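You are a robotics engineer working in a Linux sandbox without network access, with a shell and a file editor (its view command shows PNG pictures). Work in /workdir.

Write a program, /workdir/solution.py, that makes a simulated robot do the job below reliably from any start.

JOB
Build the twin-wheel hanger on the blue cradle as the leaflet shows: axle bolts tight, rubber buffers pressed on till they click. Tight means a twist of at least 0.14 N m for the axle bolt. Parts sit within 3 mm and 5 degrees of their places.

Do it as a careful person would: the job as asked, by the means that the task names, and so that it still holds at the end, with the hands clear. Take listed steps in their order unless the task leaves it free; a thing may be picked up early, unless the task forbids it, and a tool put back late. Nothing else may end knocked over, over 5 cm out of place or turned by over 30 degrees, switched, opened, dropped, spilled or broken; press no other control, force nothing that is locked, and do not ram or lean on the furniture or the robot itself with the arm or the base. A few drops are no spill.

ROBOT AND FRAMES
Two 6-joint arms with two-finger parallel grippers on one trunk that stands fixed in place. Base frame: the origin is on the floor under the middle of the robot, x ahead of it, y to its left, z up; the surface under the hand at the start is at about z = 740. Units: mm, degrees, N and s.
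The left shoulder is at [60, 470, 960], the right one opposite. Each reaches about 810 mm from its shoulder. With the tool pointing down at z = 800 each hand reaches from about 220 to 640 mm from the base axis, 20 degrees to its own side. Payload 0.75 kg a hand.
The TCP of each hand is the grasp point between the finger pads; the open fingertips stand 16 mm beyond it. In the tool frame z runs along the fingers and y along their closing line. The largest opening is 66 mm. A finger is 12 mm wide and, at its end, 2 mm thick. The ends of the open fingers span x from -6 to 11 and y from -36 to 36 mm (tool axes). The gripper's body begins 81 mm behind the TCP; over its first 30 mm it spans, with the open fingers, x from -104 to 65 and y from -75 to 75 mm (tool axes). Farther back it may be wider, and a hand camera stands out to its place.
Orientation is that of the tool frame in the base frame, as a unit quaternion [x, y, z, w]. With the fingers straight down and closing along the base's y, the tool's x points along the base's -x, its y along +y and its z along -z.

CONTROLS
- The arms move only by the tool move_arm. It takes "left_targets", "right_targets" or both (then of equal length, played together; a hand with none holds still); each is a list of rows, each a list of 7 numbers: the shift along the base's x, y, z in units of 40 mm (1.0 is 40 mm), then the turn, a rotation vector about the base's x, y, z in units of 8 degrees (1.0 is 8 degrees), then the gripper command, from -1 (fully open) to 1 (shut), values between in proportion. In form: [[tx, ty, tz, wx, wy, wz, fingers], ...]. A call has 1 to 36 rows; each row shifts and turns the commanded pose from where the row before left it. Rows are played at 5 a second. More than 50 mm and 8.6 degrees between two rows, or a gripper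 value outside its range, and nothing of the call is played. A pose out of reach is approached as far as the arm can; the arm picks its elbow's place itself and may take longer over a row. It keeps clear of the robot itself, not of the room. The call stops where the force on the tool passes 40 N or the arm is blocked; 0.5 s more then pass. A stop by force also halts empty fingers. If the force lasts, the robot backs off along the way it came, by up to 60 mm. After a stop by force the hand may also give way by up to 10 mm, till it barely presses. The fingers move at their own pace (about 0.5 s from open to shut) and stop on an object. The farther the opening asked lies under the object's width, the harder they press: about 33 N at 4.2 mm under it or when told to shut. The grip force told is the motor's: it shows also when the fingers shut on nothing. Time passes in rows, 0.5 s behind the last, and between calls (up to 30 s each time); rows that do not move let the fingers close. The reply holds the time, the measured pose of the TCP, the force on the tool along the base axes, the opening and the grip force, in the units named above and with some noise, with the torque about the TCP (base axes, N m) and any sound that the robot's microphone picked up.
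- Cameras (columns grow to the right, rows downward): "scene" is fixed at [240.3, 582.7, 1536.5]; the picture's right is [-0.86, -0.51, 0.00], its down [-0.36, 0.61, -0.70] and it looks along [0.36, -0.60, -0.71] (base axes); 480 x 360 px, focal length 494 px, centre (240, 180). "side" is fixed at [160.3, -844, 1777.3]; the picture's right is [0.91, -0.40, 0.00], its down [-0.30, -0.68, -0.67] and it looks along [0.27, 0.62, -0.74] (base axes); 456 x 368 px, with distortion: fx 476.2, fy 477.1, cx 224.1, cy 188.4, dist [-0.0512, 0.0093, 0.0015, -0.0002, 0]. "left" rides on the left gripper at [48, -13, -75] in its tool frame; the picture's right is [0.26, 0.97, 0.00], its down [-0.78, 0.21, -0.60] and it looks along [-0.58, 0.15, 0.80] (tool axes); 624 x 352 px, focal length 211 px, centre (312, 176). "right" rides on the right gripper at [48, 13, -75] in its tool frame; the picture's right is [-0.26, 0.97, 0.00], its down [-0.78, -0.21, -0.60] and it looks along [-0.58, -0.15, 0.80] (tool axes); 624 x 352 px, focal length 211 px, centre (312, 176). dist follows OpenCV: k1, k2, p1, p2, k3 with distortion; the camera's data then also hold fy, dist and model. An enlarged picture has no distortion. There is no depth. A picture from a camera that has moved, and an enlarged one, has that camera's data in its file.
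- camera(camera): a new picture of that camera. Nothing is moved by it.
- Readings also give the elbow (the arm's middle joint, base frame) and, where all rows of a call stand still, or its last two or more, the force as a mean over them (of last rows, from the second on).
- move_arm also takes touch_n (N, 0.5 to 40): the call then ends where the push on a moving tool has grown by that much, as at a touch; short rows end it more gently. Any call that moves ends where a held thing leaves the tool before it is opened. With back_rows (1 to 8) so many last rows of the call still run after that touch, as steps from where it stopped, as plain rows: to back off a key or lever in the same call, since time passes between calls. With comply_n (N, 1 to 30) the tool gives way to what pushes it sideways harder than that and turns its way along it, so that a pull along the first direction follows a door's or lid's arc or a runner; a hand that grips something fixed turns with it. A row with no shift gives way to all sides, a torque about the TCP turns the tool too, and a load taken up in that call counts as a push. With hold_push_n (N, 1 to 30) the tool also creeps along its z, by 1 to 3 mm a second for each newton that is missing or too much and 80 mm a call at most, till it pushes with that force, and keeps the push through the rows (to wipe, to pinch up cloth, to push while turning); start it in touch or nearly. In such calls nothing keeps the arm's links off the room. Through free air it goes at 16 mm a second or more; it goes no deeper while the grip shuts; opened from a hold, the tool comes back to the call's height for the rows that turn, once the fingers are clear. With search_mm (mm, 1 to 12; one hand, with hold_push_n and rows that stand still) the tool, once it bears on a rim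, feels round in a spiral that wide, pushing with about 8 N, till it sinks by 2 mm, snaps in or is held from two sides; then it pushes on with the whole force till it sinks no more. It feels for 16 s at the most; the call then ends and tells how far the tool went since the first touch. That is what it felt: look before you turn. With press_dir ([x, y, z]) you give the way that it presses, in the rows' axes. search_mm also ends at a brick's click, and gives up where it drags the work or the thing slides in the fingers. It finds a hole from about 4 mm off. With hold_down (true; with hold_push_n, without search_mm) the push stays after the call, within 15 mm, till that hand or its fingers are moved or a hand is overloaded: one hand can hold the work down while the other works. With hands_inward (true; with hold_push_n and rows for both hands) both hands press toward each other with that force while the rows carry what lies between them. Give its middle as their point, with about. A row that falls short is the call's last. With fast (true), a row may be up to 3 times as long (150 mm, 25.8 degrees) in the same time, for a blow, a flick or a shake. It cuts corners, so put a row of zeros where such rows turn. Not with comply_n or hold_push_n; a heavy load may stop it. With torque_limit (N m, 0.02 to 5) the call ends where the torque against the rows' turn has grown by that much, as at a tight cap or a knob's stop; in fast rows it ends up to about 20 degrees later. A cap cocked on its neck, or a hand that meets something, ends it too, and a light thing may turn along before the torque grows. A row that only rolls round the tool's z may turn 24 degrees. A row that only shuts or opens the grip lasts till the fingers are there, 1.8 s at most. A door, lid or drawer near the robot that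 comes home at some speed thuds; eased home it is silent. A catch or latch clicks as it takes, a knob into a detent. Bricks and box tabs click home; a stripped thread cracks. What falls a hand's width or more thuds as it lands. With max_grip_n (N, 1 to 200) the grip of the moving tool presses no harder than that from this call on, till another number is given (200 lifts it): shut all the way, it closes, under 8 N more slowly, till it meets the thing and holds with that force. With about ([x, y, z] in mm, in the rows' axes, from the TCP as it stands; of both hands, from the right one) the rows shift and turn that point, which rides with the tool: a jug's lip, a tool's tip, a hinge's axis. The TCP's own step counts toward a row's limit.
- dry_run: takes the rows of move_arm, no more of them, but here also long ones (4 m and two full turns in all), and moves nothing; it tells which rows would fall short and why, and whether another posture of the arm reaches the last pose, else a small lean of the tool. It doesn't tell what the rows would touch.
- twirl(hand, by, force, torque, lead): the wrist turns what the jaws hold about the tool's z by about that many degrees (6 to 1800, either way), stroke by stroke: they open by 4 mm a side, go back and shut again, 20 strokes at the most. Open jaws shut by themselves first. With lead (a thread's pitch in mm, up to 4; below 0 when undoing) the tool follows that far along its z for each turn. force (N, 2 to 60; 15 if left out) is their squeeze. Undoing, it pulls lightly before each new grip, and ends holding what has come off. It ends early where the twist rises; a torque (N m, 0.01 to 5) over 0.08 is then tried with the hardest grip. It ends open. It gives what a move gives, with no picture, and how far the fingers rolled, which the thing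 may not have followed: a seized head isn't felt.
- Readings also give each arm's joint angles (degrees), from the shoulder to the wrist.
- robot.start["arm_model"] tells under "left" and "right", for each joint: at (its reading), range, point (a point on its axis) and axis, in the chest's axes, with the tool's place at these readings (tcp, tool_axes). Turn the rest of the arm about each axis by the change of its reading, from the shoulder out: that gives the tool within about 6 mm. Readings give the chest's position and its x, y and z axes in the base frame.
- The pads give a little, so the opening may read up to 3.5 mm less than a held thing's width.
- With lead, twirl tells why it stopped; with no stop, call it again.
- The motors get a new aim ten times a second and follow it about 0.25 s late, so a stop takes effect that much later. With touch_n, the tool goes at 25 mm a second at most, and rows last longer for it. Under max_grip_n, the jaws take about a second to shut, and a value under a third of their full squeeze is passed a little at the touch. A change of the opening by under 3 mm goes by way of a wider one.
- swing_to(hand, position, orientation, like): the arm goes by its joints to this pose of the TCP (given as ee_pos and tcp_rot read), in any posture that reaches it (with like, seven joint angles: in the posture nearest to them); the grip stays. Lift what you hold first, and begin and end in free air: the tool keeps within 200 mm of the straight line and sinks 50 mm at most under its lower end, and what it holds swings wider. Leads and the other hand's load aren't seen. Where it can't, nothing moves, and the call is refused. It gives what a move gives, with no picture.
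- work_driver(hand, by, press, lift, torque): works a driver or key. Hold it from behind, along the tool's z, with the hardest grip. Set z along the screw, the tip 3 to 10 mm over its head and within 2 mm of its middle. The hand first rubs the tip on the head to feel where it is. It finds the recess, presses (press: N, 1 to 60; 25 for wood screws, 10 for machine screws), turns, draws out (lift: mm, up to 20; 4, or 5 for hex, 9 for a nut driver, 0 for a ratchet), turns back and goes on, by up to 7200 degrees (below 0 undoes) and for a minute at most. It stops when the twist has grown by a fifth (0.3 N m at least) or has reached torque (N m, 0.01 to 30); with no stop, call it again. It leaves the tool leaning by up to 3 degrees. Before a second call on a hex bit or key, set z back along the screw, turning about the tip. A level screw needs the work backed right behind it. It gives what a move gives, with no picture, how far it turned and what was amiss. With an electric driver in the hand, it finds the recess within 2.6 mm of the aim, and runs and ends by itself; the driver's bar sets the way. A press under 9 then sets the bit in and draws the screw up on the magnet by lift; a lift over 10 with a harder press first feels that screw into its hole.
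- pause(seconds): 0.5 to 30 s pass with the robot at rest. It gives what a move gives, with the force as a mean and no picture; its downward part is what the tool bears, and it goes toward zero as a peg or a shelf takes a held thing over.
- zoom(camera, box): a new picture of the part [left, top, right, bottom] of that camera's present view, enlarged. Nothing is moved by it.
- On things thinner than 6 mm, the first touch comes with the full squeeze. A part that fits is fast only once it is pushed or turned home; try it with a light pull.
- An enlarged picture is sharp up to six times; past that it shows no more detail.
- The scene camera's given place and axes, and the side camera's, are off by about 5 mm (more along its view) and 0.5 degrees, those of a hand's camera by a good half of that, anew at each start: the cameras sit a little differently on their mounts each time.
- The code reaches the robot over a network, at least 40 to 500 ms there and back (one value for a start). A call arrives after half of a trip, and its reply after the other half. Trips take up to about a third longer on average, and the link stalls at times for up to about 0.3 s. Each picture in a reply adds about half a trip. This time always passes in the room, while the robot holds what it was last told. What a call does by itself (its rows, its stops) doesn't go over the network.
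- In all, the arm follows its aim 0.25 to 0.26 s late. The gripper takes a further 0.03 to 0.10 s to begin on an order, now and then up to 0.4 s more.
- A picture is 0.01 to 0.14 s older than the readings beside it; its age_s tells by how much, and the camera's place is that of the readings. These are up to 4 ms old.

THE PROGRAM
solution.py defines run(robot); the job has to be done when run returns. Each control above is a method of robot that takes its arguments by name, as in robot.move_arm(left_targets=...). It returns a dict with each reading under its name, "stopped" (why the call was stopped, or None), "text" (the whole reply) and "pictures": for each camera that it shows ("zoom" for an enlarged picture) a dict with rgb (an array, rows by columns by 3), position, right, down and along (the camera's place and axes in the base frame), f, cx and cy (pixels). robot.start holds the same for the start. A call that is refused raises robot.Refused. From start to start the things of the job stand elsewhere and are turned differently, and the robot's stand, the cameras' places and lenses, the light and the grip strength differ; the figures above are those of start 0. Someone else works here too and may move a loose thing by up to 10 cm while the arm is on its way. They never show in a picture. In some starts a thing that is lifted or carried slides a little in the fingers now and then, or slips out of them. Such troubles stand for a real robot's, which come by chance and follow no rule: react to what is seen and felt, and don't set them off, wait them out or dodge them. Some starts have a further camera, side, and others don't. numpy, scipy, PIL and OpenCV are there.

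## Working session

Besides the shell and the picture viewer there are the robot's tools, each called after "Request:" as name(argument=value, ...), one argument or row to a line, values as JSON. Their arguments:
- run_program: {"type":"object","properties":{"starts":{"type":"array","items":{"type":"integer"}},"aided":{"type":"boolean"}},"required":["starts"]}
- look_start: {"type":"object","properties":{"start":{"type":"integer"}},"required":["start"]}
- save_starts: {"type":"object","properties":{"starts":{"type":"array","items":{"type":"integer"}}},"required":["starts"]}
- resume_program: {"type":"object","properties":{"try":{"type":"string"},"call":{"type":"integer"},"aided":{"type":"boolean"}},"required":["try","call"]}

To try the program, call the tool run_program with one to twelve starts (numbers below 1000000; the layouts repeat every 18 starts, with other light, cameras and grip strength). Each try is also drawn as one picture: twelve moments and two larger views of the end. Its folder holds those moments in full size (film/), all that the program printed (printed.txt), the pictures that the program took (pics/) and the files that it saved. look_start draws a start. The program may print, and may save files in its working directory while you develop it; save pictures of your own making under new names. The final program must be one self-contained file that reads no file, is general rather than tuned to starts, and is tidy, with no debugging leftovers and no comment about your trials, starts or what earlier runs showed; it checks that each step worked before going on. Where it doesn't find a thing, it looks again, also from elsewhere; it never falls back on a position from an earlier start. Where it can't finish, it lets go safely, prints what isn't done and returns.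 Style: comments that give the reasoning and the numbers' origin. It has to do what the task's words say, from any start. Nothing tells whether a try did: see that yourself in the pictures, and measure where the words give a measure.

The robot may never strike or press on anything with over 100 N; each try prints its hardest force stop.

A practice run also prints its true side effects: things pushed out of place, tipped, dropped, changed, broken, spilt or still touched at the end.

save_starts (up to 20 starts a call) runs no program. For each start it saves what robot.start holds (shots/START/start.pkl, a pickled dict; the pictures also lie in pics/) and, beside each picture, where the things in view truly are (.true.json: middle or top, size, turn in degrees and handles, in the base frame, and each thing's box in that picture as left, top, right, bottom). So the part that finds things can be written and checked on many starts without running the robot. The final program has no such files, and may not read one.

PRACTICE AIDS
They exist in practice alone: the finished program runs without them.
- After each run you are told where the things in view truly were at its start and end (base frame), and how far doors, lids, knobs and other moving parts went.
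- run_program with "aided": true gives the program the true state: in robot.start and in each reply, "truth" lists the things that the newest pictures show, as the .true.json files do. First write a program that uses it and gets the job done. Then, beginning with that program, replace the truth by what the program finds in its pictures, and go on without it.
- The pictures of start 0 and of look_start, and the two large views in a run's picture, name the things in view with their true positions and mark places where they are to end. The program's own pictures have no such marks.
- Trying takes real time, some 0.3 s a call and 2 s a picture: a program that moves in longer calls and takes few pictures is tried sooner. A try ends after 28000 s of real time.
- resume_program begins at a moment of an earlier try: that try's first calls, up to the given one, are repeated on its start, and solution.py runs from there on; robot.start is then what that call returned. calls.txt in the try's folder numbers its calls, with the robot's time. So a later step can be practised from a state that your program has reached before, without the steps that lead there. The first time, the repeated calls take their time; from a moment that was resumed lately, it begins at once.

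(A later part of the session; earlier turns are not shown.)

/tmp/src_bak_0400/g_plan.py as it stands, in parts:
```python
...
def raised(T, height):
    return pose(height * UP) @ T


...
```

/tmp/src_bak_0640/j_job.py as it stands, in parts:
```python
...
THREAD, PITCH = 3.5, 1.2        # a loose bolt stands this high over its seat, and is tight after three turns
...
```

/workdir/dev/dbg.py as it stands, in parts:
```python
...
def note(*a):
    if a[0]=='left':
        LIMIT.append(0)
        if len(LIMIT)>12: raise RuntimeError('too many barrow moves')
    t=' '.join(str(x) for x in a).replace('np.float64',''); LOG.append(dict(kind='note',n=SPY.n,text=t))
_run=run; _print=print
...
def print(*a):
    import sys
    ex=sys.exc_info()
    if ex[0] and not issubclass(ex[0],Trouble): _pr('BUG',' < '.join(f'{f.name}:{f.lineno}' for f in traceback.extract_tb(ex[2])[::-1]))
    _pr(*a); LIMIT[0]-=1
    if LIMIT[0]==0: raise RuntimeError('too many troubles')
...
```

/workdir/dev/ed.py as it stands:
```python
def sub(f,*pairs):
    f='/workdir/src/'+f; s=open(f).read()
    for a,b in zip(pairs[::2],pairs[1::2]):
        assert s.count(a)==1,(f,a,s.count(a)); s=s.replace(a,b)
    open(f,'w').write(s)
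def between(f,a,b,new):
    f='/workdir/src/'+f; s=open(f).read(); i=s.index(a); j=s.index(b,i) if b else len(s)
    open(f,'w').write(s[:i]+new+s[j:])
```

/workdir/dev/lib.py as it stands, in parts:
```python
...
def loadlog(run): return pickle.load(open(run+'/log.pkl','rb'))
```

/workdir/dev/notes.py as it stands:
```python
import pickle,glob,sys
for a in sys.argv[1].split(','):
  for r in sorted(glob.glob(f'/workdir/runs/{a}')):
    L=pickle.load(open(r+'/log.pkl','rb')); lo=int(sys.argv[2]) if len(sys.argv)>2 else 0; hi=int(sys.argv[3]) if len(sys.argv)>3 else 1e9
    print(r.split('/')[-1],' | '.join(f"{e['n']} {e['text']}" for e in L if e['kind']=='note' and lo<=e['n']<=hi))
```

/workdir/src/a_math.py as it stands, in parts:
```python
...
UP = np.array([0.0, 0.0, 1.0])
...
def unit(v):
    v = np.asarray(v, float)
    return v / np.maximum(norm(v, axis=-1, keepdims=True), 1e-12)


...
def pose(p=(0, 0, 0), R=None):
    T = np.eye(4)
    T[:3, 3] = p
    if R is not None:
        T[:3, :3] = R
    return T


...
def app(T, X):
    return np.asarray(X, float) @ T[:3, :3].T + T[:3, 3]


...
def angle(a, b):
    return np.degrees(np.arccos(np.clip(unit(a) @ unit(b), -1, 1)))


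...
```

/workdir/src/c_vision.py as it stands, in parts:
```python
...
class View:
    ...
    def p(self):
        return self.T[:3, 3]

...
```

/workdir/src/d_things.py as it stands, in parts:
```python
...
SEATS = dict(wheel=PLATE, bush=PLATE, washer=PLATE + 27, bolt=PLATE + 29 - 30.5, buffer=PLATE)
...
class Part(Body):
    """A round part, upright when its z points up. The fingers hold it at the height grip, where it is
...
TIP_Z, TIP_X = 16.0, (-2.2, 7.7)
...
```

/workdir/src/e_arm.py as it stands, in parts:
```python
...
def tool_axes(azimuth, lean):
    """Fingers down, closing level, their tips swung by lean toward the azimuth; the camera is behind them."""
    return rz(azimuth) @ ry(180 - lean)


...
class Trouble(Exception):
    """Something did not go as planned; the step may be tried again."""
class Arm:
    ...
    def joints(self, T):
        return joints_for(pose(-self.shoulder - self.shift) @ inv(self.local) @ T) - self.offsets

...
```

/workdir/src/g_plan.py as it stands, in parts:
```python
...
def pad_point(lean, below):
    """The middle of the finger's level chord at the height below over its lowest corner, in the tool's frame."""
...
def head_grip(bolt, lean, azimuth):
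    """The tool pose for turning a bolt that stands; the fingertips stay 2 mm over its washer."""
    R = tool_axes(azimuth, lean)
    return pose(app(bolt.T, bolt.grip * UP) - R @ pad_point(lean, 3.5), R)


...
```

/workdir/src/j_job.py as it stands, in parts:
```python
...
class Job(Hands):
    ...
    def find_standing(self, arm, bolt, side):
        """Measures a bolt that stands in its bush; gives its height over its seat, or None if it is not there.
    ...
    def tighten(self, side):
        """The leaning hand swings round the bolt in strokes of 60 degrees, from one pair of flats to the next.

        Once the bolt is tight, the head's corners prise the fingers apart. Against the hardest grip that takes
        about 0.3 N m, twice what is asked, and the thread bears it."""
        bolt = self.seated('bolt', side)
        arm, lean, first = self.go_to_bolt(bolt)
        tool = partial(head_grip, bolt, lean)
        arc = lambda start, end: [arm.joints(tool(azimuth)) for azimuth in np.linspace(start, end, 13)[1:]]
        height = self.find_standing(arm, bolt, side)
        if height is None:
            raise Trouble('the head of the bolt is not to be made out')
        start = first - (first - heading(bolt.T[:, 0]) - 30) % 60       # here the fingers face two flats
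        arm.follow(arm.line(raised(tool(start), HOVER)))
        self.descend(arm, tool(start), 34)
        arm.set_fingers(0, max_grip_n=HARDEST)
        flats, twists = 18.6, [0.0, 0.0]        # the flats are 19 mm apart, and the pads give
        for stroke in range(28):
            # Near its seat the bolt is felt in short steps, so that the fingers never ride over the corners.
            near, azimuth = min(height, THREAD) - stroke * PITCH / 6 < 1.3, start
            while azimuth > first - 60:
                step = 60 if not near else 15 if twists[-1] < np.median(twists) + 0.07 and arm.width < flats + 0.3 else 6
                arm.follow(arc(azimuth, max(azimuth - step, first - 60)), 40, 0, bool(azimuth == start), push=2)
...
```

```bash
cd /workdir && cat > dev/t47.py <<'EOF'
exec(open('/workdir/dev/lib.py').read())
D=[];I=[];B=[];PK=[]
for r in sorted(glob.glob('/workdir/runs/03[3-7]*')):
    try: L=loadlog(r)
    except Exception: continue
    M={e['n']:e for e in L if e['kind']=='move'}; P={e['n']:e for e in L if e['kind']=='play'}
    for e in L:
        if e['kind']=='note' and e['text'].startswith('tight'):
            n=e['n']; sq=float(e['text'].split()[-1])
            ks=[k for k in range(n-45,n+1) if k in P and P[k]['by']=='follow<tighten']
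            shut=[k for k in ks if M[k]['w']<25]; flats=np.median([M[k]['w'] for k in shut])
            early=[M[k]['M'][2] for k in shut if k<n-12]; back=[M[k]['M'][2] for k in ks if M[k]['w']>25]
            I.append((np.mean(early),np.std(early),np.mean(back),np.std(back)))
            for k in shut[-6:]: D.append((M[k]['w']-flats,M[k]['M'][2],sq))
            PK.append((sq,max(M[k]['M'][2] for k in shut[-6:]),round(angle(P[n]['T'][:3,2],-UP)),r[-3:],M[n]['w']-flats))
D=np.array(D); print(np.mean(I,axis=0).round(3),len(I))
for lo,hi in ((-1,.1),(.1,.35),(.35,.6),(.6,.9),(.9,1.3),(1.3,3)):
    row=[]
    for a,b in ((15,23.5),(23.5,28),(28,40)):
        s=(D[:,0]>=lo)&(D[:,0]<hi)&(D[:,2]>=a)&(D[:,2]<b); row.append(f'{D[s,1].mean():.3f}+-{D[s,1].std():.3f} ({s.sum()})' if s.any() else '-')
    print(lo,hi,*row)
print(sorted(PK,key=lambda p:p[1])[:14])
EOF
python3 dev/t47.py | sed 's/np.float64//g'; grep -n "tight\|twist\|torque" -i start0/*.txt 2>/dev/null | head
```

```text
[ 0.04  0.02 -0.03  0.02] 69
-1 0.1 0.083+-0.059 (45) 0.087+-0.057 (60) 0.119+-0.099 (165)
0.1 0.35 0.179+-0.065 (12) 0.266+-0.095 (14) 0.320+-0.088 (33)
0.35 0.6 0.237+-0.079 (3) 0.273+-0.055 (6) 0.299+-0.102 (12)
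0.6 0.9 0.251+-0.072 (8) 0.258+-0.040 (9) 0.299+-0.094 (9)
0.9 1.3 0.232+-0.043 (5) 0.305+-0.015 (4) 0.306+-0.069 (8)
1.3 3 0.250+-0.059 (5) 0.204+-0.035 (9) 0.198+-0.091 (6)
[(22.1, 0.17, 20, '281', (1.8999999999999986)), (22.5, 0.18, 35, '281', (1.0999999999999979)), (21.4, 0.2, 36, '275', (1.1999999999999993)), (22.9, 0.22, 30, '244', (1.0)), (22.3, 0.22, 36, '273', (0.8000000000000007)), (27.9, 0.23, 35, '227', (1.6000000000000014)), (25.0, 0.24, 35, '258', (1.3999999999999986)), (33.7, 0.25, 35, '216', (1.2000000000000028)), (23.8, 0.25, 25, '264', (1.5)), (24.3, 0.25, 25, '265', (0.3999999999999986)), (24.9, 0.25, 30, '280', (1.5)), (23.2, 0.25, 15, '284', (1.4000000000000021)), (29.0, 0.26, 35, '255', (2.5)), (25.0, 0.26, 35, '258', (1.3000000000000007))]
```

```bash
cd /workdir && sed -n 40,108p src/d_things.py; cat > dev/t48.py <<'EOF'
exec(open('/workdir/dev/lib.py').read())
rows=[]
for r in sorted(glob.glob('/workdir/runs/'+sys.argv[1])):
    try: L=loadlog(r)
    except Exception: continue
    M={e['n']:e for e in L if e['kind']=='move'}; P={e['n']:e for e in L if e['kind']=='play'}
    for e in L:
        if e['kind']=='note' and e['text'].startswith('tight'):
            n=e['n']; sq=float(e['text'].split()[-1])
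            fs=[f for f in L if f['kind']=='fit' and f['by']=='find_standing' and f['n']<n][-6:]
            f=max(fs,key=lambda f:f['res'][0][0]); bolt=f['bodies'][0]['T']; frame=[b for b in f['scene'] if b['name']=='frame'][0]['T']
            under=frame[2,3]+SEATS['washer']+Part('washer').height
            T=P[n]['T']; lean=angle(T[:3,2],-UP); fwd=unit(T[:3,2]*[1,1,0])
            X=app(T,[[TIP_X[1],0,TIP_Z],[TIP_X[0],0,TIP_Z]])
            ks=[k for k in range(n-7,n+1) if k in P and M[k]['w']<25]
            rows.append((max(M[k]['M'][2] for k in ks)/sq*100,lean,X[0,2]-under,(X[1]-bolt[:3,3])@fwd,(X[0]-bolt[:3,3])@fwd,int(r[-3:])))
R=np.array(rows); R=R[R[:,0].argsort()]
np.set_printoptions(precision=1); print('peak/sq lean tipheight front low'); print(R[:12]); print(R[-8:]); print(R.mean(0),R.std(0)); print(np.corrcoef(R.T)[0].round(2)*100)
EOF
python3 dev/t48.py '03[3-7]*'
```

```text
    frame.underside = np.array([(x, y, 0) for x0, x1, half in ((-22, 22, 118), (-130, -22, 18))
                                for x in np.linspace(x0, x1, (x1 - x0) // 7 + 2) for y in np.linspace(-half, half, half // 4 + 2)])
    return frame


def make_rest():
    """The wooden T that the frame starts on. Its sides lie in shadow, so only its top is measured."""
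    bars = (44.5, 68.5, -55, 55), (-68.5, 44.5, -7, 7)
    return Body('rest', [box(*bar, REST_TOP - 0.1, REST_TOP, 'wood', True) for bar in bars], [box(*bar, 0, REST_TOP - 0.1, 'wood') for bar in bars])


# Where the small parts stand on their board: x along it and the height of their undersides.
ON_BOARD, BOARD_ROWS = dict(bush=(25, 20), washer=(-25, 29), buffer=(-75, 20)), (26, -26)


def make_board():
    shapes = [box(-100, 100, -52, 52, 0, 20, 'wood')] + [Spot(75, y, 4.1, 20, 'hole') for y in BOARD_ROWS]
    x, z = ON_BOARD['washer']
    return Body('board', shapes, [Cylinder(x, y, 9, 20, z, 'wood') for y in BOARD_ROWS])


PART_NAMES = ('wheel', 'bush', 'washer', 'bolt', 'buffer')


def hexagon(across_flats, z):
    return [(*rz(30 + 60 * k)[:2, 0] * across_flats / 2 / np.cos(30 * RAD), z) for k in range(6)]


class Part(Body):
    """A round part, upright when its z points up. The fingers hold it at the height grip, where it is
    width wide, and reach below under that height. Rests are the tilts at which it can lie on a floor."""

    def __init__(self, name):
        self.rests, hiding = dict(bush=(0, 82, 180), bolt=(80, 180), buffer=(0, 90, 180)).get(name, (0,)), []
        if name == 'wheel':         # the upper lip of the grooved rim
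            self.height, self.grip, self.width, self.below = 18.0, 16.5, 56.0, 10.0
            shapes = [Cylinder(0, 0, 28, 15, 17, 'white', (False, True), True), Spot(0, 0, 7.2, 17, 'hole')]
            hiding = [Cylinder(0, 0, 24, 3, 15, 'white'), Cylinder(0, 0, 28, 0, 3, 'white')]
        elif name == 'bush':        # the flange
            self.height, self.grip, self.width, self.below = 27.0, 25.5, 22.0, 4.5
            shapes = [Cylinder(0, 0, 11, 24, 27, 'brass', creases=True), Cylinder(0, 0, 7, 2, 24, 'brass', (False, False)),
                      Cylinder(0, 0, 5.6, 0, 2, 'brass', (True, False)), Spot(0, 0, 5.3, 27, 'brass')]
        elif name == 'washer':
            self.height, self.grip, self.width, self.below = 2.0, 1.0, 22.0, 4.2
            shapes = [Cylinder(0, 0, 11, 0, 2, 'zinc'), Spot(0, 0, 4.3, 2, 'hole')]
        elif name == 'bolt':        # the head, across its corners
            self.height, self.grip, self.width, self.below = 42.0, 36.0, 22.0, 4.0
            shapes = [Hull(hexagon(19, 30.5) + hexagon(19, 41.2), 'steel', True), Cylinder(0, 0, 4, 0.6, 30.5, 'steel', (False, False)),
                      Cylinder(0, 0, 3.5, 0, 0.6, 'steel', (True, False))]
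        else:       # closed and chamfered at its top, with a blind hole from below
            self.height, self.grip, self.width, self.below = 19.0, 13.0, 18.0, 6.0
            shapes = [Cylinder(0, 0, 9, 0, 17.5, 'red'), Cylinder(0, 0, 7, 17.5, 19, 'red', (False, True)), Spot(0, 0, 3.5, 0, 'hole', -1)]
        super().__init__(name, shapes, hiding)
        self.fallen = False     # found after a loss: it may lie any way, and on anything
        self.centre, self.radius = self.height / 2 * UP, max(self.width, self.height) / 2
        self.corners = np.array(hexagon(self.width, 0) + hexagon(self.width, self.height))
        self.rims = [(z, s.radius) for s in shapes + hiding if isinstance(s, Cylinder) for z in (s.z0, s.z1)] + [(41.2, 9.5)] * (name == 'bolt')

    def at_rest(self, T):
        return min(abs(angle(T[:3, 2], UP) - tilt) for tilt in self.rests) < 15

    def resting(self, tilt, yaw):
        """Its pose on a floor at z = 0, its middle over the origin and its top tilted toward the yaw."""
        R = rz(yaw) @ ry(tilt)
        return pose([*(-R[:2, 2] * self.height / 2), max(r * np.sin(tilt * RAD) - z * np.cos(tilt * RAD) for z, r in self.rims)], R)


# Cross-sections of a finger in the tool's frame: z, then x from and to, and y from and to, counted from
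# half the opening. The first two span its wedge, whose inner face falls back by 4.6 degrees.
peak/sq lean tipheight front low
[[  0.7  35.    5.8   8.5   0.4 216. ]
 [  0.8  20.5   6.2   8.8  -0.5 281. ]
 [  0.8  35.    4.1   7.6  -0.5 281. ]
 [  0.8  34.9   6.1   9.5   1.3 227. ]
 [  0.8  25.2   5.    7.3  -1.7 271. ]
 [  0.9  25.4   5.2   7.8  -1.2 283. ]
 [  0.9  35.3   2.9   8.9   0.8 255. ]
 [  0.9  25.5   6.9   8.1  -0.8 287. ]
 [  0.9  35.5   6.2   8.3   0.3 275. ]
 [  0.9  25.    5.    7.3  -1.7 246. ]
 [  1.   20.3   4.7   6.7  -2.5 227. ]
 [  1.   25.    6.    7.5  -1.5 217. ]]
[[  1.5  30.    3.9   7.   -1.5 268. ]
 [  1.5  15.6   6.5   8.2  -1.4 275. ]
 [  1.5  15.1   5.7   5.5  -4.  243. ]
 [  1.6   9.8   5.4   6.2  -3.6 272. ]
 [  1.6  14.8   5.3   7.1  -2.5 243. ]
 [  1.6  25.2   5.3   6.6  -2.4 272. ]
 [  1.7  35.3   4.2   8.1   0.  276. ]
 [  1.7   9.9   5.    5.2  -4.5 284. ]]
[  1.2  22.9   5.5   7.3  -1.7 256. ] [ 0.2  9.2  0.8  1.2  1.8 21.3]
[100. -46. -13. -46. -47.  10.]
```

```bash
cd /workdir && python3 - <<'EOF'
exec(open('/workdir/dev/ed.py').read())
sub('j_job.py','''        tool = partial(head_grip, bolt, lean)
        arc = lambda start, end: [arm.joints(tool(azimuth)) for azimuth in np.linspace(start, end, 13)[1:]]
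        height = self.find_standing(arm, bolt, side)
        if height is None:
            raise Trouble('the head of the bolt is not to be made out')
''','''        height = self.find_standing(arm, bolt, side)
        if height is None:
            raise Trouble('the head of the bolt is not to be made out')
        tool = lambda azimuth: raised(head_grip(bolt, lean, azimuth), -min(height, THREAD + 1))      # as for the seated head
        arc = lambda start, end: [arm.joints(tool(azimuth)) for azimuth in np.linspace(start, end, 13)[1:]]
''')
sub('g_plan.py','''    """The tool pose for turning a bolt that stands; the fingertips stay 2 mm over its washer."""
    R = tool_axes(azimuth, lean)
    return pose(app(bolt.T, bolt.grip * UP) - R @ pad_point(lean, 3.5), R)''','''    """The tool pose for turning a bolt that stands. The fingertips end 3 mm over the head's underside: clear
    of the washer, and so deep that each pad covers both corners of a flat."""
    R = tool_axes(azimuth, lean)
    return pose(app(bolt.T, (bolt.grip + 1) * UP) - R @ pad_point(lean, 3.5), R)''')
EOF
(python3 dev/notes.py '037*271' 325 420; python3 dev/notes.py '037*283' 290 500; python3 dev/notes.py '037*279' 340 420;  python3 dev/notes.py '037*287' 245 290; python3 dev/notes.py '037*287' 790 860) | tr '|' '\n' | cut -c1-110
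```

```text
037_start271 329 peck bush 2.7 [-0.1  0.6] 0.0 
 349 peck bush 1.8 [-0.1  0.5] 0.0 
 372 peck bush 0.5 [0.8 1.4] 0.0 
 378 bush left 15.0 
 378 !! put in the right bush: the bush does not go into the wheel 
 410 peck bush 0.1 [ 0.3 -0.3] 0.0
037_start283 317 peck bush 1.6 [2.8 1.2] 0.0 
 338 peck bush 1.5 [1.2 0.6] 0.0 
 345 bush left 13.9 
 345 !! put in the right bush: the bush does not go into the wheel 
 376 peck bush -1.4 [0.2 0.6] 0.0 
 387 bush left 3.4 
 391 bush off [ 0.3  0.1 -0.4] 
 391 washer r (-40, 'top') 5.7  
 405 short -1.8 
 424 washer off [-1.1 -0.6  0.3] 
 424 washer r (-25, 'top') 1.5  
 435 short 0.4 
 450 washer off [-0.   0.2  0.3] 
 450 bolt l (90, 'pinch') 17.4 stage 
 463 short -0.5 
 464 !! put in the left bolt: the grip on the bolt failed 
 469 bolt l (-90, 'pinch') 18.8 stage 
 477 identify bolt [611.  30. 748.] 0.88 [602.3  14.1 747.5] 80 
 477 !! put in the left bolt: the bolt is not where it was expected 
 482 bolt l (90, 'pinch') 16.9 stage 
 494 short -1.3
037_start279 341 bush left 0.1 
 345 bush off [ 0.4  0.3 -0.1] 
 345 bush r (-15, 'top') 0.6  
 353 !! put in the right bush: the bush is not where it was expected 
 360 bush r (-15, 'top') 0.7  
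 367 short -0.4 
 391 peck bush -0.3 [ 0.2 -0.2] 0.0 
 401 bush left 0.0 
 405 bush off [ 0.5  0.1 -0.5] 
 405 washer r (-35, 'top') 3.0  
 415 short -0.1
037_start287 248 wheel off [ 0.1 -0.2  0.3] 
 248 bush l (-40, 'top') 3.9  
 257 !! put in the left bush: the bush is not where it was expected 
 266 bush r (-40, 'top') 6.0  
 277 short -0.5
037_start287 800 buffer off [ 0.1  0.  -0.1] 
 800 yaw 0.25455136142664286 
 800 buffer r (50, 'top') 12.8  
 807 !! press on the right buffer: the buffer is not where it was expected 
 812 buffer r (-15, 'top') 0.6  
 821 short -1.1 
 851 buffer True 6 [-2.  -1.2 -1.7] 
 856 buffer off [-0.  -0.1 -0. ] 
 856 yaw -0.500988073222426 
 858 !! The hanger is built.
```

```bash
cd /workdir && cat src/b_shapes.py src/c_vision.py
```

```text
# ----------------------------------------------------------------------------------------------
# Shapes: each gives its outline as seen from an eye, where rays hit it and how far points are from it
# ----------------------------------------------------------------------------------------------

# Typical colours. Only the direction of the contrast between two of them is used.
COLOURS = dict(bench=(150, 152, 150), blue=(95, 135, 175), wood=(225, 190, 140), dark=(55, 55, 58),
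               brass=(150, 108, 20), red=(175, 45, 40), white=(245, 238, 220), zinc=(205, 205, 208),
               steel=(150, 150, 150), black=(18, 18, 17), hole=(30, 27, 22))
MATERIAL = {name: i for i, name in enumerate(COLOURS)}


def along(a, b, step):
    """Points spread along a straight edge, clear of its corners, with their direction."""
    n = max(1, int(norm(b - a) / step))
    s = (np.arange(n)[:, None] + 0.5) / n
    return a + s * (b - a), np.tile(unit(b - a), (n, 1))


def circle(centre, radius, step):
    a = np.linspace(0, 2 * np.pi, max(12, int(2 * np.pi * radius / step)), endpoint=False)
    out = np.c_[np.cos(a), np.sin(a), 0 * a]
    return centre + radius * out, np.cross(UP, out), out


class Hull:
    """The convex solid round some corners. With creases, edges between two seen faces count too."""

    def __init__(self, corners, material, creases=False):
        self.corners, self.material, self.creases = np.array(corners, float), MATERIAL[material], creases
        hull = ConvexHull(self.corners)
        planes, face = np.unique(hull.equations.round(5) + 0.0, axis=0, return_inverse=True)
        self.normals, self.offsets, face = planes[:, :3], -planes[:, 3], face.ravel()
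        self.edges = []
        for i, triangle in enumerate(hull.simplices):
            for k, j in enumerate(hull.neighbors[i]):
                if face[i] < face[j]:
                    a, b = self.corners[np.delete(triangle, k)]
                    forward = np.cross(b - a, self.corners[triangle[k]] - a) @ self.normals[face[i]] > 0
                    self.edges.append((*((a, b) if forward else (b, a)), face[i], face[j]))

    def outline(self, eye, step):
        """Edges run anticlockwise round the faces that are turned to the eye."""
        front = self.normals @ eye > self.offsets
        return [along(*((a, b) if front[f] else (b, a)), step) for a, b, f, g in self.edges
                if front[f] != front[g] or (self.creases and front[f])]

    def hit(self, eye, rays):
        slope = rays @ self.normals.T
        slope[abs(slope) < 1e-9] = 1e-9
        t = (self.offsets - self.normals @ eye) / slope
        enter = np.where(slope < 0, t, -np.inf).max(1)
        leave = np.where(slope >= 0, t, np.inf).min(1)
        return np.where((enter < leave) & (enter > 0), enter, np.inf)

    def gap(self, X):
        return (X @ self.normals.T - self.offsets).max(1)


def box(x0, x1, y0, y1, z0, z1, material, creases=False):
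    return Hull(list(product((x0, x1), (y0, y1), (z0, z1))), material, creases)


class Cylinder:
    """An upright cylinder; ends tells which of its two rims are sharp enough to be measured."""

    def __init__(self, x, y, radius, z0, z1, material, ends=(True, True), creases=False):
        self.centre, self.radius, self.z0, self.z1 = np.array([x, y, 0.0]), radius, z0, z1
        self.material, self.ends, self.creases = MATERIAL[material], ends, creases

    def outline(self, eye, step):
        edges = []
        for z, sign, sharp in ((self.z0, -1, self.ends[0]), (self.z1, 1, self.ends[1])):
            X, T, out = circle(self.centre + z * UP, self.radius, step)
            wall, face = ((eye - X) * out).sum(1) > 0, sign * (eye[2] - z) > 0
            keep = ((wall != face) | (self.creases and face)) & sharp
            edges.append((X[keep], T[keep] * (sign if face else -sign)))
        d = (eye - self.centre)[:2]
        if norm(d) > 1.3 * self.radius:
            for sign in (1, -1):
                p = self.centre + rz(heading(d) + sign * np.degrees(np.arccos(self.radius / norm(d))))[:, 0] * self.radius
                edges.append(along(*[p + self.z0 * UP, p + self.z1 * UP][::sign], step))
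        return edges

    def hit(self, eye, rays):
        o = (eye - self.centre)[:2]
        a, b = np.maximum((rays[:, :2] ** 2).sum(1), 1e-12), rays[:, :2] @ o
        disc = b * b - a * (o @ o - self.radius ** 2)
        root = np.sqrt(np.maximum(disc, 0))
        tz = (np.array([self.z0, self.z1]) - eye[2]) / np.where(abs(rays[:, 2:]) < 1e-9, 1e-9, rays[:, 2:])
        enter, leave = np.maximum((-b - root) / a, tz.min(1)), np.minimum((-b + root) / a, tz.max(1))
        return np.where((disc > 0) & (enter < leave) & (enter > 0), enter, np.inf)

    def gap(self, X):
        return np.maximum(norm(X[:, :2] - self.centre[:2], axis=1) - self.radius, np.maximum(self.z0 - X[:, 2], X[:, 2] - self.z1))


class Spot:
    """A round mark, such as the mouth of a hole, on a face that looks up (1) or down (-1)."""

    def __init__(self, x, y, radius, z, material, facing=1):
        self.centre, self.radius, self.material = np.array([x, y, z + 0.02 * facing]), radius, MATERIAL[material]
        self.facing, self.creases = facing, True

    def outline(self, eye, step):
        X, T, _ = circle(self.centre, self.radius, step)
        return [(X, self.facing * T)] if self.facing * (eye[2] - self.centre[2]) > 0 else []

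    def hit(self, eye, rays):
        t = self.facing * (self.centre[2] - eye[2]) / np.minimum(self.facing * rays[:, 2], -1e-9)
        inside = norm(eye[:2] + t[:, None] * rays[:, :2] - self.centre[:2], axis=1) < self.radius
        return np.where(inside & (t > 0), t, np.inf)

    def gap(self, X):
        return norm(X - self.centre, axis=1)


class Body:
    """A rigid thing: shapes to be measured, further ones that only hide things, and a pose."""

    def __init__(self, name, shapes, hiding=(), T=None):
        self.name, self.shapes, self.hiding, self.T = name, list(shapes), list(hiding), T
        self.held, self.centre = False, np.zeros(3)

    @property
    def p(self):
        return self.T[:3, 3]

    @property
    def middle(self):
        return app(self.T, self.centre)

    def outline(self, eye, step):
        local = app(inv(self.T), eye)
        found = [(X, D, np.full(len(X), i)) for i, s in enumerate(self.shapes) for X, D in s.outline(local, step)]
        X, D, index = (np.concatenate(part) for part in zip(*found, (np.zeros((0, 3)), np.zeros((0, 3)), np.zeros(0, int))))
        return app(self.T, X), D @ self.T[:3, :3].T, index

    def gap(self, X):
        """How far the nearest of these points is outside the body (a lower bound; below 0 inside)."""
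        local = app(inv(self.T), X)
        return min(shape.gap(local).min() for shape in self.shapes + self.hiding)


def cast(bodies, eye, rays):
    """Distance and material of what each unit ray meets first (the bench if nothing else)."""
    depth, material = np.full(len(rays), np.inf), np.full(len(rays), MATERIAL['bench'])
    for body in bodies:
        local, local_rays = app(inv(body.T), eye), rays @ body.T[:3, :3]
        for shape in body.shapes + body.hiding:
            t = shape.hit(local, local_rays)
            material[t < depth] = shape.material
            depth = np.minimum(depth, t)
    return depth, material


# ----------------------------------------------------------------------------------------------
# Pictures, and fitting the outlines of known shapes to the edges in them
# ----------------------------------------------------------------------------------------------

def tones(rgb):
    """Log brightness and two log colour ratios: their steps don't change with light or colour cast."""
    r, g, b = np.moveaxis(np.log(np.asarray(rgb, np.float32) + 14), -1, 0)
    return np.stack([(r + 2 * g + b) / 4, 1.4 * (r - b), 1.4 * (r + b - 2 * g)], -1)


def contrast_table():
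    """For each inner and outer material the direction of the step across their edge; 0 if unknown."""
    t = tones(list(COLOURS.values())) * [0.5, 1, 1]
    table = unit(t[None] - t[:, None])
    steel = MATERIAL['steel']
    for other, name in enumerate(COLOURS):
        if name in ('blue', 'wood', 'brass', 'red'):
            table[steel, other, 0] = table[other, steel, 0] = 0
        elif name not in ('black', 'hole'):       # bright steel mirrors both light and dark
            table[steel, other] = table[other, steel] = 0
    return unit(table)


CONTRAST = contrast_table()
FAINT, CLEAR = 0.012, 0.05      # edge strengths (log units a pixel): above the grain, and beyond doubt


class Picture:
    def __init__(self, data):
        self.rgb = np.ascontiguousarray(data['rgb'])
        self.f, self.centre = data['f'], np.array([data['cx'], data['cy']])
        self.size = np.array(self.rgb.shape[1::-1])
        u, _, vt = np.linalg.svd(np.array([data['right'], data['down'], data['along']], float).T)
        self.read = pose(data['position'], u @ vt)      # the camera's pose as the motors tell it
        self.tones = tones(cv2.GaussianBlur(self.rgb.astype(np.float32), (0, 0), 0.7))
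        self.blocked = np.zeros(self.rgb.shape[:2], np.uint8)

    def project(self, X):
        return X[..., :2] / np.maximum(X[..., 2:], 1e-3) * self.f + self.centre

    def rays(self, uv):
        n = (np.asarray(uv, float) - self.centre) / self.f
        return unit(np.concatenate([n, np.ones_like(n[..., :1])], -1))

    def sample(self, image, uv):
        uv = (uv - 0.5).astype(np.float32)
        return cv2.remap(image, uv[..., 0], uv[..., 1], cv2.INTER_LINEAR, borderMode=cv2.BORDER_REPLICATE)

    def shows(self, uv, margin=3, over_fingers=False):
        inside = ((uv > margin) & (uv < self.size - margin)).all(-1)
        col, row = np.moveaxis(np.clip(uv, 0, self.size - 1).astype(int), -1, 0)
        return inside & (over_fingers | (self.blocked[row, col] == 0))


class View:
    """Pictures that one camera took at rest. T is the best guess of that camera's true pose."""

    def __init__(self, picture, T):
        self.pictures, self.T, self.read = [picture], T, picture.read
        self.fingers = []       # posed in the camera's frame

    @property
    def p(self):
        return self.T[:3, 3]

    def camera(self, picture):
        return self.T @ inv(self.read) @ picture.read

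    def mask_fingers(self, picture):
        step = 4
        uv = np.stack(np.meshgrid(*[np.arange(step / 2, n, step) for n in picture.size]), -1)
        depth, _ = cast(self.fingers, np.zeros(3), picture.rays(uv.reshape(-1, 2)))
        mask = cv2.resize(np.isfinite(depth).reshape(uv.shape[:2]).astype(np.uint8), picture.rgb.shape[1::-1],
                          interpolation=cv2.INTER_NEAREST)
        picture.blocked = cv2.dilate(mask, np.ones((2 * step + 1, 2 * step + 1), np.uint8))

    def project(self, X, picture=None):
        picture = picture or self.pictures[0]
        return picture.project(app(inv(self.camera(picture)), X))

    def shows(self, X):
        return self.pictures[0].shows(self.project(X)) & (app(inv(self.T), X)[..., 2] > 0)


class Edges:
    """The visible outline points of one body in one picture."""

    def __init__(self, view, picture, body, scene, spacing=5.0):
        self.view, self.picture, self.body = view, picture, body
        C = view.camera(picture)
        eye = C[:3, 3]
        X, D, index = body.outline(eye, float(np.clip(spacing * norm(body.p - eye) / picture.f, 0.5, 6)))
        Xc = app(inv(C), X)
        uv = picture.project(Xc)
        keep = (Xc[:, 2] > 15) & picture.shows(uv, 3, body.held)
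        X, D, Xc, uv, index = X[keep], D[keep], Xc[keep], uv[keep], index[keep]
        run = unit(picture.project(Xc + 0.1 * D @ C[:3, :3]) - uv)
        normal = np.c_[-run[:, 1], run[:, 0]]
        # A ray just inside and one just outside the edge tell if it is hidden, and what lies behind it.
        distance = norm(Xc, axis=1)
        side = normal * (0.15 * picture.f / distance)[:, None]
        fingers = [Body(f.name, f.shapes, f.hiding, view.T @ f.T) for f in view.fingers if body.held]
        depth, material = cast([body] + [b for b in scene if b is not body] + fingers, eye,
                               picture.rays(np.r_[uv - side, uv + side]) @ C[:3, :3].T)
        (inside, outside), (inner, outer) = depth.reshape(2, -1), material.reshape(2, -1)
        own = np.array([s.material for s in body.shapes])[index]
        creases = np.array([getattr(s, 'creases', False) for s in body.shapes])[index]
        keep = (np.minimum(inside, outside) > distance - 1.5) & (inner == own) & ((outer != own) | creases)
        self.X, self.uv, self.normal, self.index = X[keep], uv[keep], normal[keep], index[keep]
        self.local = app(inv(body.T), self.X)
        self.contrast = CONTRAST[own[keep], outer[keep]]
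        self.by_brightness = ~self.contrast.any(1) | (own[keep] == MATERIAL['brass'])       # glare washes brass out

    def __len__(self):
        return len(self.X)

    def profile(self, reach):
        """Strength of an edge of the expected kind at each pixel step across the outline, and the brightness there."""
        steps = np.arange(-reach - 1, reach + 2.0)
        uv = self.uv[:, None] + steps[:, None] * self.normal[:, None]
        run = np.c_[self.normal[:, 1], -self.normal[:, 0]][:, None]
        values = sum(self.picture.sample(self.picture.tones, uv + k * run) for k in (-1.3, 0, 1.3)) / 3
        slope = (values[:, 2:] - values[:, :-2]) / 2
        strength = np.maximum((slope * self.contrast[:, None]).sum(2), abs(slope[..., 0]) * self.by_brightness[:, None])
        return strength * self.picture.shows(uv[:, 1:-1], 1, self.body.held), np.exp(values[:, 1:-1, 0])

    def peaks(self, reach):
        """The edges in each profile: their places to a fraction of a pixel, and how clear each is. The place
        is taken from the plain brightness, as its logarithm pulls a blurred edge toward the darker side."""
        strength, brightness = self.profile(reach)
        slope, strength = strength * brightness, strength[:, 1:-1]
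        left, mid, right = slope[:, :-2], slope[:, 1:-1], slope[:, 2:]
        is_peak = (mid > left) & (mid >= right) & (strength > FAINT)
        place = np.arange(1 - reach, reach) + 0.5 * (left - right) / np.minimum(left - 2 * mid + right, -1e-9) * is_peak
        return place, is_peak * strength / (strength + CLEAR)

    def jacobian(self, freedom):
        """Pixels across the outline for a standard deviation of each of the freedom's six moves."""
        sign = sum(1 if thing is self.body else -1 if thing is self.view else 0 for thing in freedom.things)
        if sign == 0:
            return np.zeros((len(self), 6))
        C = self.view.camera(self.picture)
        Xc = app(inv(C), self.X)
        g = np.c_[self.normal, -(self.normal * Xc[:, :2]).sum(1) / Xc[:, 2]] * self.picture.f / Xc[:, 2:] @ C[:3, :3].T
        F = freedom.frame
        return sign * np.c_[g @ F[:3, :3], np.cross(self.X - F[:3, 3], g) @ F[:3, :3] * RAD] @ freedom.root


class Freedom:
    """Bodies or views that may move as one, by 3 shifts and 3 turns in a frame's axes. Sigma gives six
    standard deviations or their covariance; after a fit, doubt is the covariance that is left."""

    def __init__(self, things, sigma, frame=None):
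        self.things = things if isinstance(things, list) else [things]
        self.doubt = np.diag(np.maximum(sigma, 1e-4) ** 2) if np.ndim(sigma) == 1 else sigma
        self.root = np.linalg.cholesky(self.doubt)
        self.frame = pose(self.things[0].p) if frame is None else frame.copy()
        self.steps = np.zeros(6)        # how far it has moved, in standard deviations

    @property
    def moved(self):
        return self.root @ self.steps

    def move(self, steps):
        step = self.root @ steps
        shift = self.frame[:3, :3] @ step[:3]
        motion = pose(shift) @ about(self.frame[:3, 3], rot(self.frame[:3, :3] @ step[3:]))
        for thing in self.things:
            thing.T = motion @ thing.T
        self.frame[:3, 3] += shift
        self.steps = self.steps + steps


def stacked(edges, freedoms):
    return np.vstack([np.hstack([e.jacobian(f) for f in freedoms]) for e in edges])


def search(edges, freedoms, reach):
    """Cross-entropy search for the move that lays the most outline on edges, far from the first guess."""
    moved = np.concatenate([f.steps for f in freedoms])
    J = stacked(edges, freedoms)
    strength = np.vstack([e.profile(reach)[0] for e in edges])
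    thin = slice(None, None, len(J) // 300 + 1)
    J, strength = J[thin].astype(np.float32), strength[thin]
    strength = np.pad(strength ** 2 / (strength ** 2 + CLEAR ** 2), ((0, 0), (1, 1))).astype(np.float32)
    rng, rows = np.random.default_rng(0), np.arange(len(J))
    draws = rng.normal(size=(3000, len(moved))) - moved
    draws[0] = 0
    for slack in np.geomspace(max(reach / 8, 1.5), 1.0, 7):
        width = 2 * int(slack / 2) + 1
        wide = cv2.GaussianBlur(cv2.dilate(strength, np.ones((1, width))), (2 * int(2 * slack) + 1, 1), slack * 0.7)
        columns = np.clip(np.rint(draws.astype(np.float32) @ J.T) + reach + 1, 0, 2 * reach + 2).astype(int)
        score = wide[rows, columns].mean(1) - 0.003 * ((draws + moved) ** 2).sum(1)
        best = draws[np.argsort(-score)[:30]]
        # New draws round the best ones, scattered so that the outline moves by about the slack.
        scatter = np.linalg.cholesky(np.linalg.inv(J.T @ J / len(J) / (0.6 * slack) ** 2 + 6 * np.eye(len(moved))))
        draws = np.r_[best, best[rng.integers(0, 30, 900)] + rng.normal(size=(900, len(moved))) @ scatter.T]
    for i, f in enumerate(freedoms):
        f.move(best[0, 6 * i:6 * i + 6])


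def fit(views, bodies, freedoms, scene=(), coarse=True):
    """Moves the freedoms till the bodies' outlines lie on the pictures' edges.

    Returns, for each body, the share of its visible outline that was found and the number of points."""
    views = views if isinstance(views, list) else [views]
    scene = list(dict.fromkeys([*bodies, *scene]))

    def outlines():
        found = [Edges(v, p, b, scene) for v in views for p in v.pictures for b in bodies]
        return [e for e in found if len(e)]

    for scale in (2.5, 0.8) if coarse else ():
        edges = outlines()
        if edges:
            spread = norm(stacked(edges, freedoms), axis=1)
            search(edges, freedoms, int(np.clip(scale * np.percentile(spread, 80), 5, 90)))
    result = {b: (0.0, 0) for b in bodies}
    for gate in (5.0, 3.0, 2.0):
        edges = outlines()
        if not edges:
            break
        J = stacked(edges, freedoms)
        place, clear = map(np.vstack, zip(*(e.peaks(8) for e in edges)))
        moved = np.concatenate([f.steps for f in freedoms])
        step, rows = np.zeros(len(moved)), np.arange(len(J))
        for _ in range(6):
            miss = place - (J @ step)[:, None]
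            weight = clear * np.maximum(1 - (miss / gate) ** 2, 0) ** 2
            pick = weight.argmax(1)
            # Neighbouring points share their errors, so each counts as if it were 1.5 pixels unsure.
            w = weight[rows, pick] / 1.5 ** 2
            H = J.T @ (J * w[:, None]) + np.eye(len(moved))
            step = np.linalg.solve(H, J.T @ (w * place[rows, pick]) - moved)
        for i, f in enumerate(freedoms):
            own = slice(6 * i, 6 * i + 6)
            f.move(step[own])
            f.doubt = f.root @ np.linalg.inv(H)[own, own] @ f.root.T
        good = (abs(miss[rows, pick]) < 1.3) & (clear[rows, pick] > 0.25)
        owner = np.concatenate([np.full(len(e), bodies.index(e.body)) for e in edges])
        result = {b: (float(good[owner == i].sum() / max((owner == i).sum(), 1)), int((owner == i).sum()))
                  for i, b in enumerate(bodies)}
    return result
```

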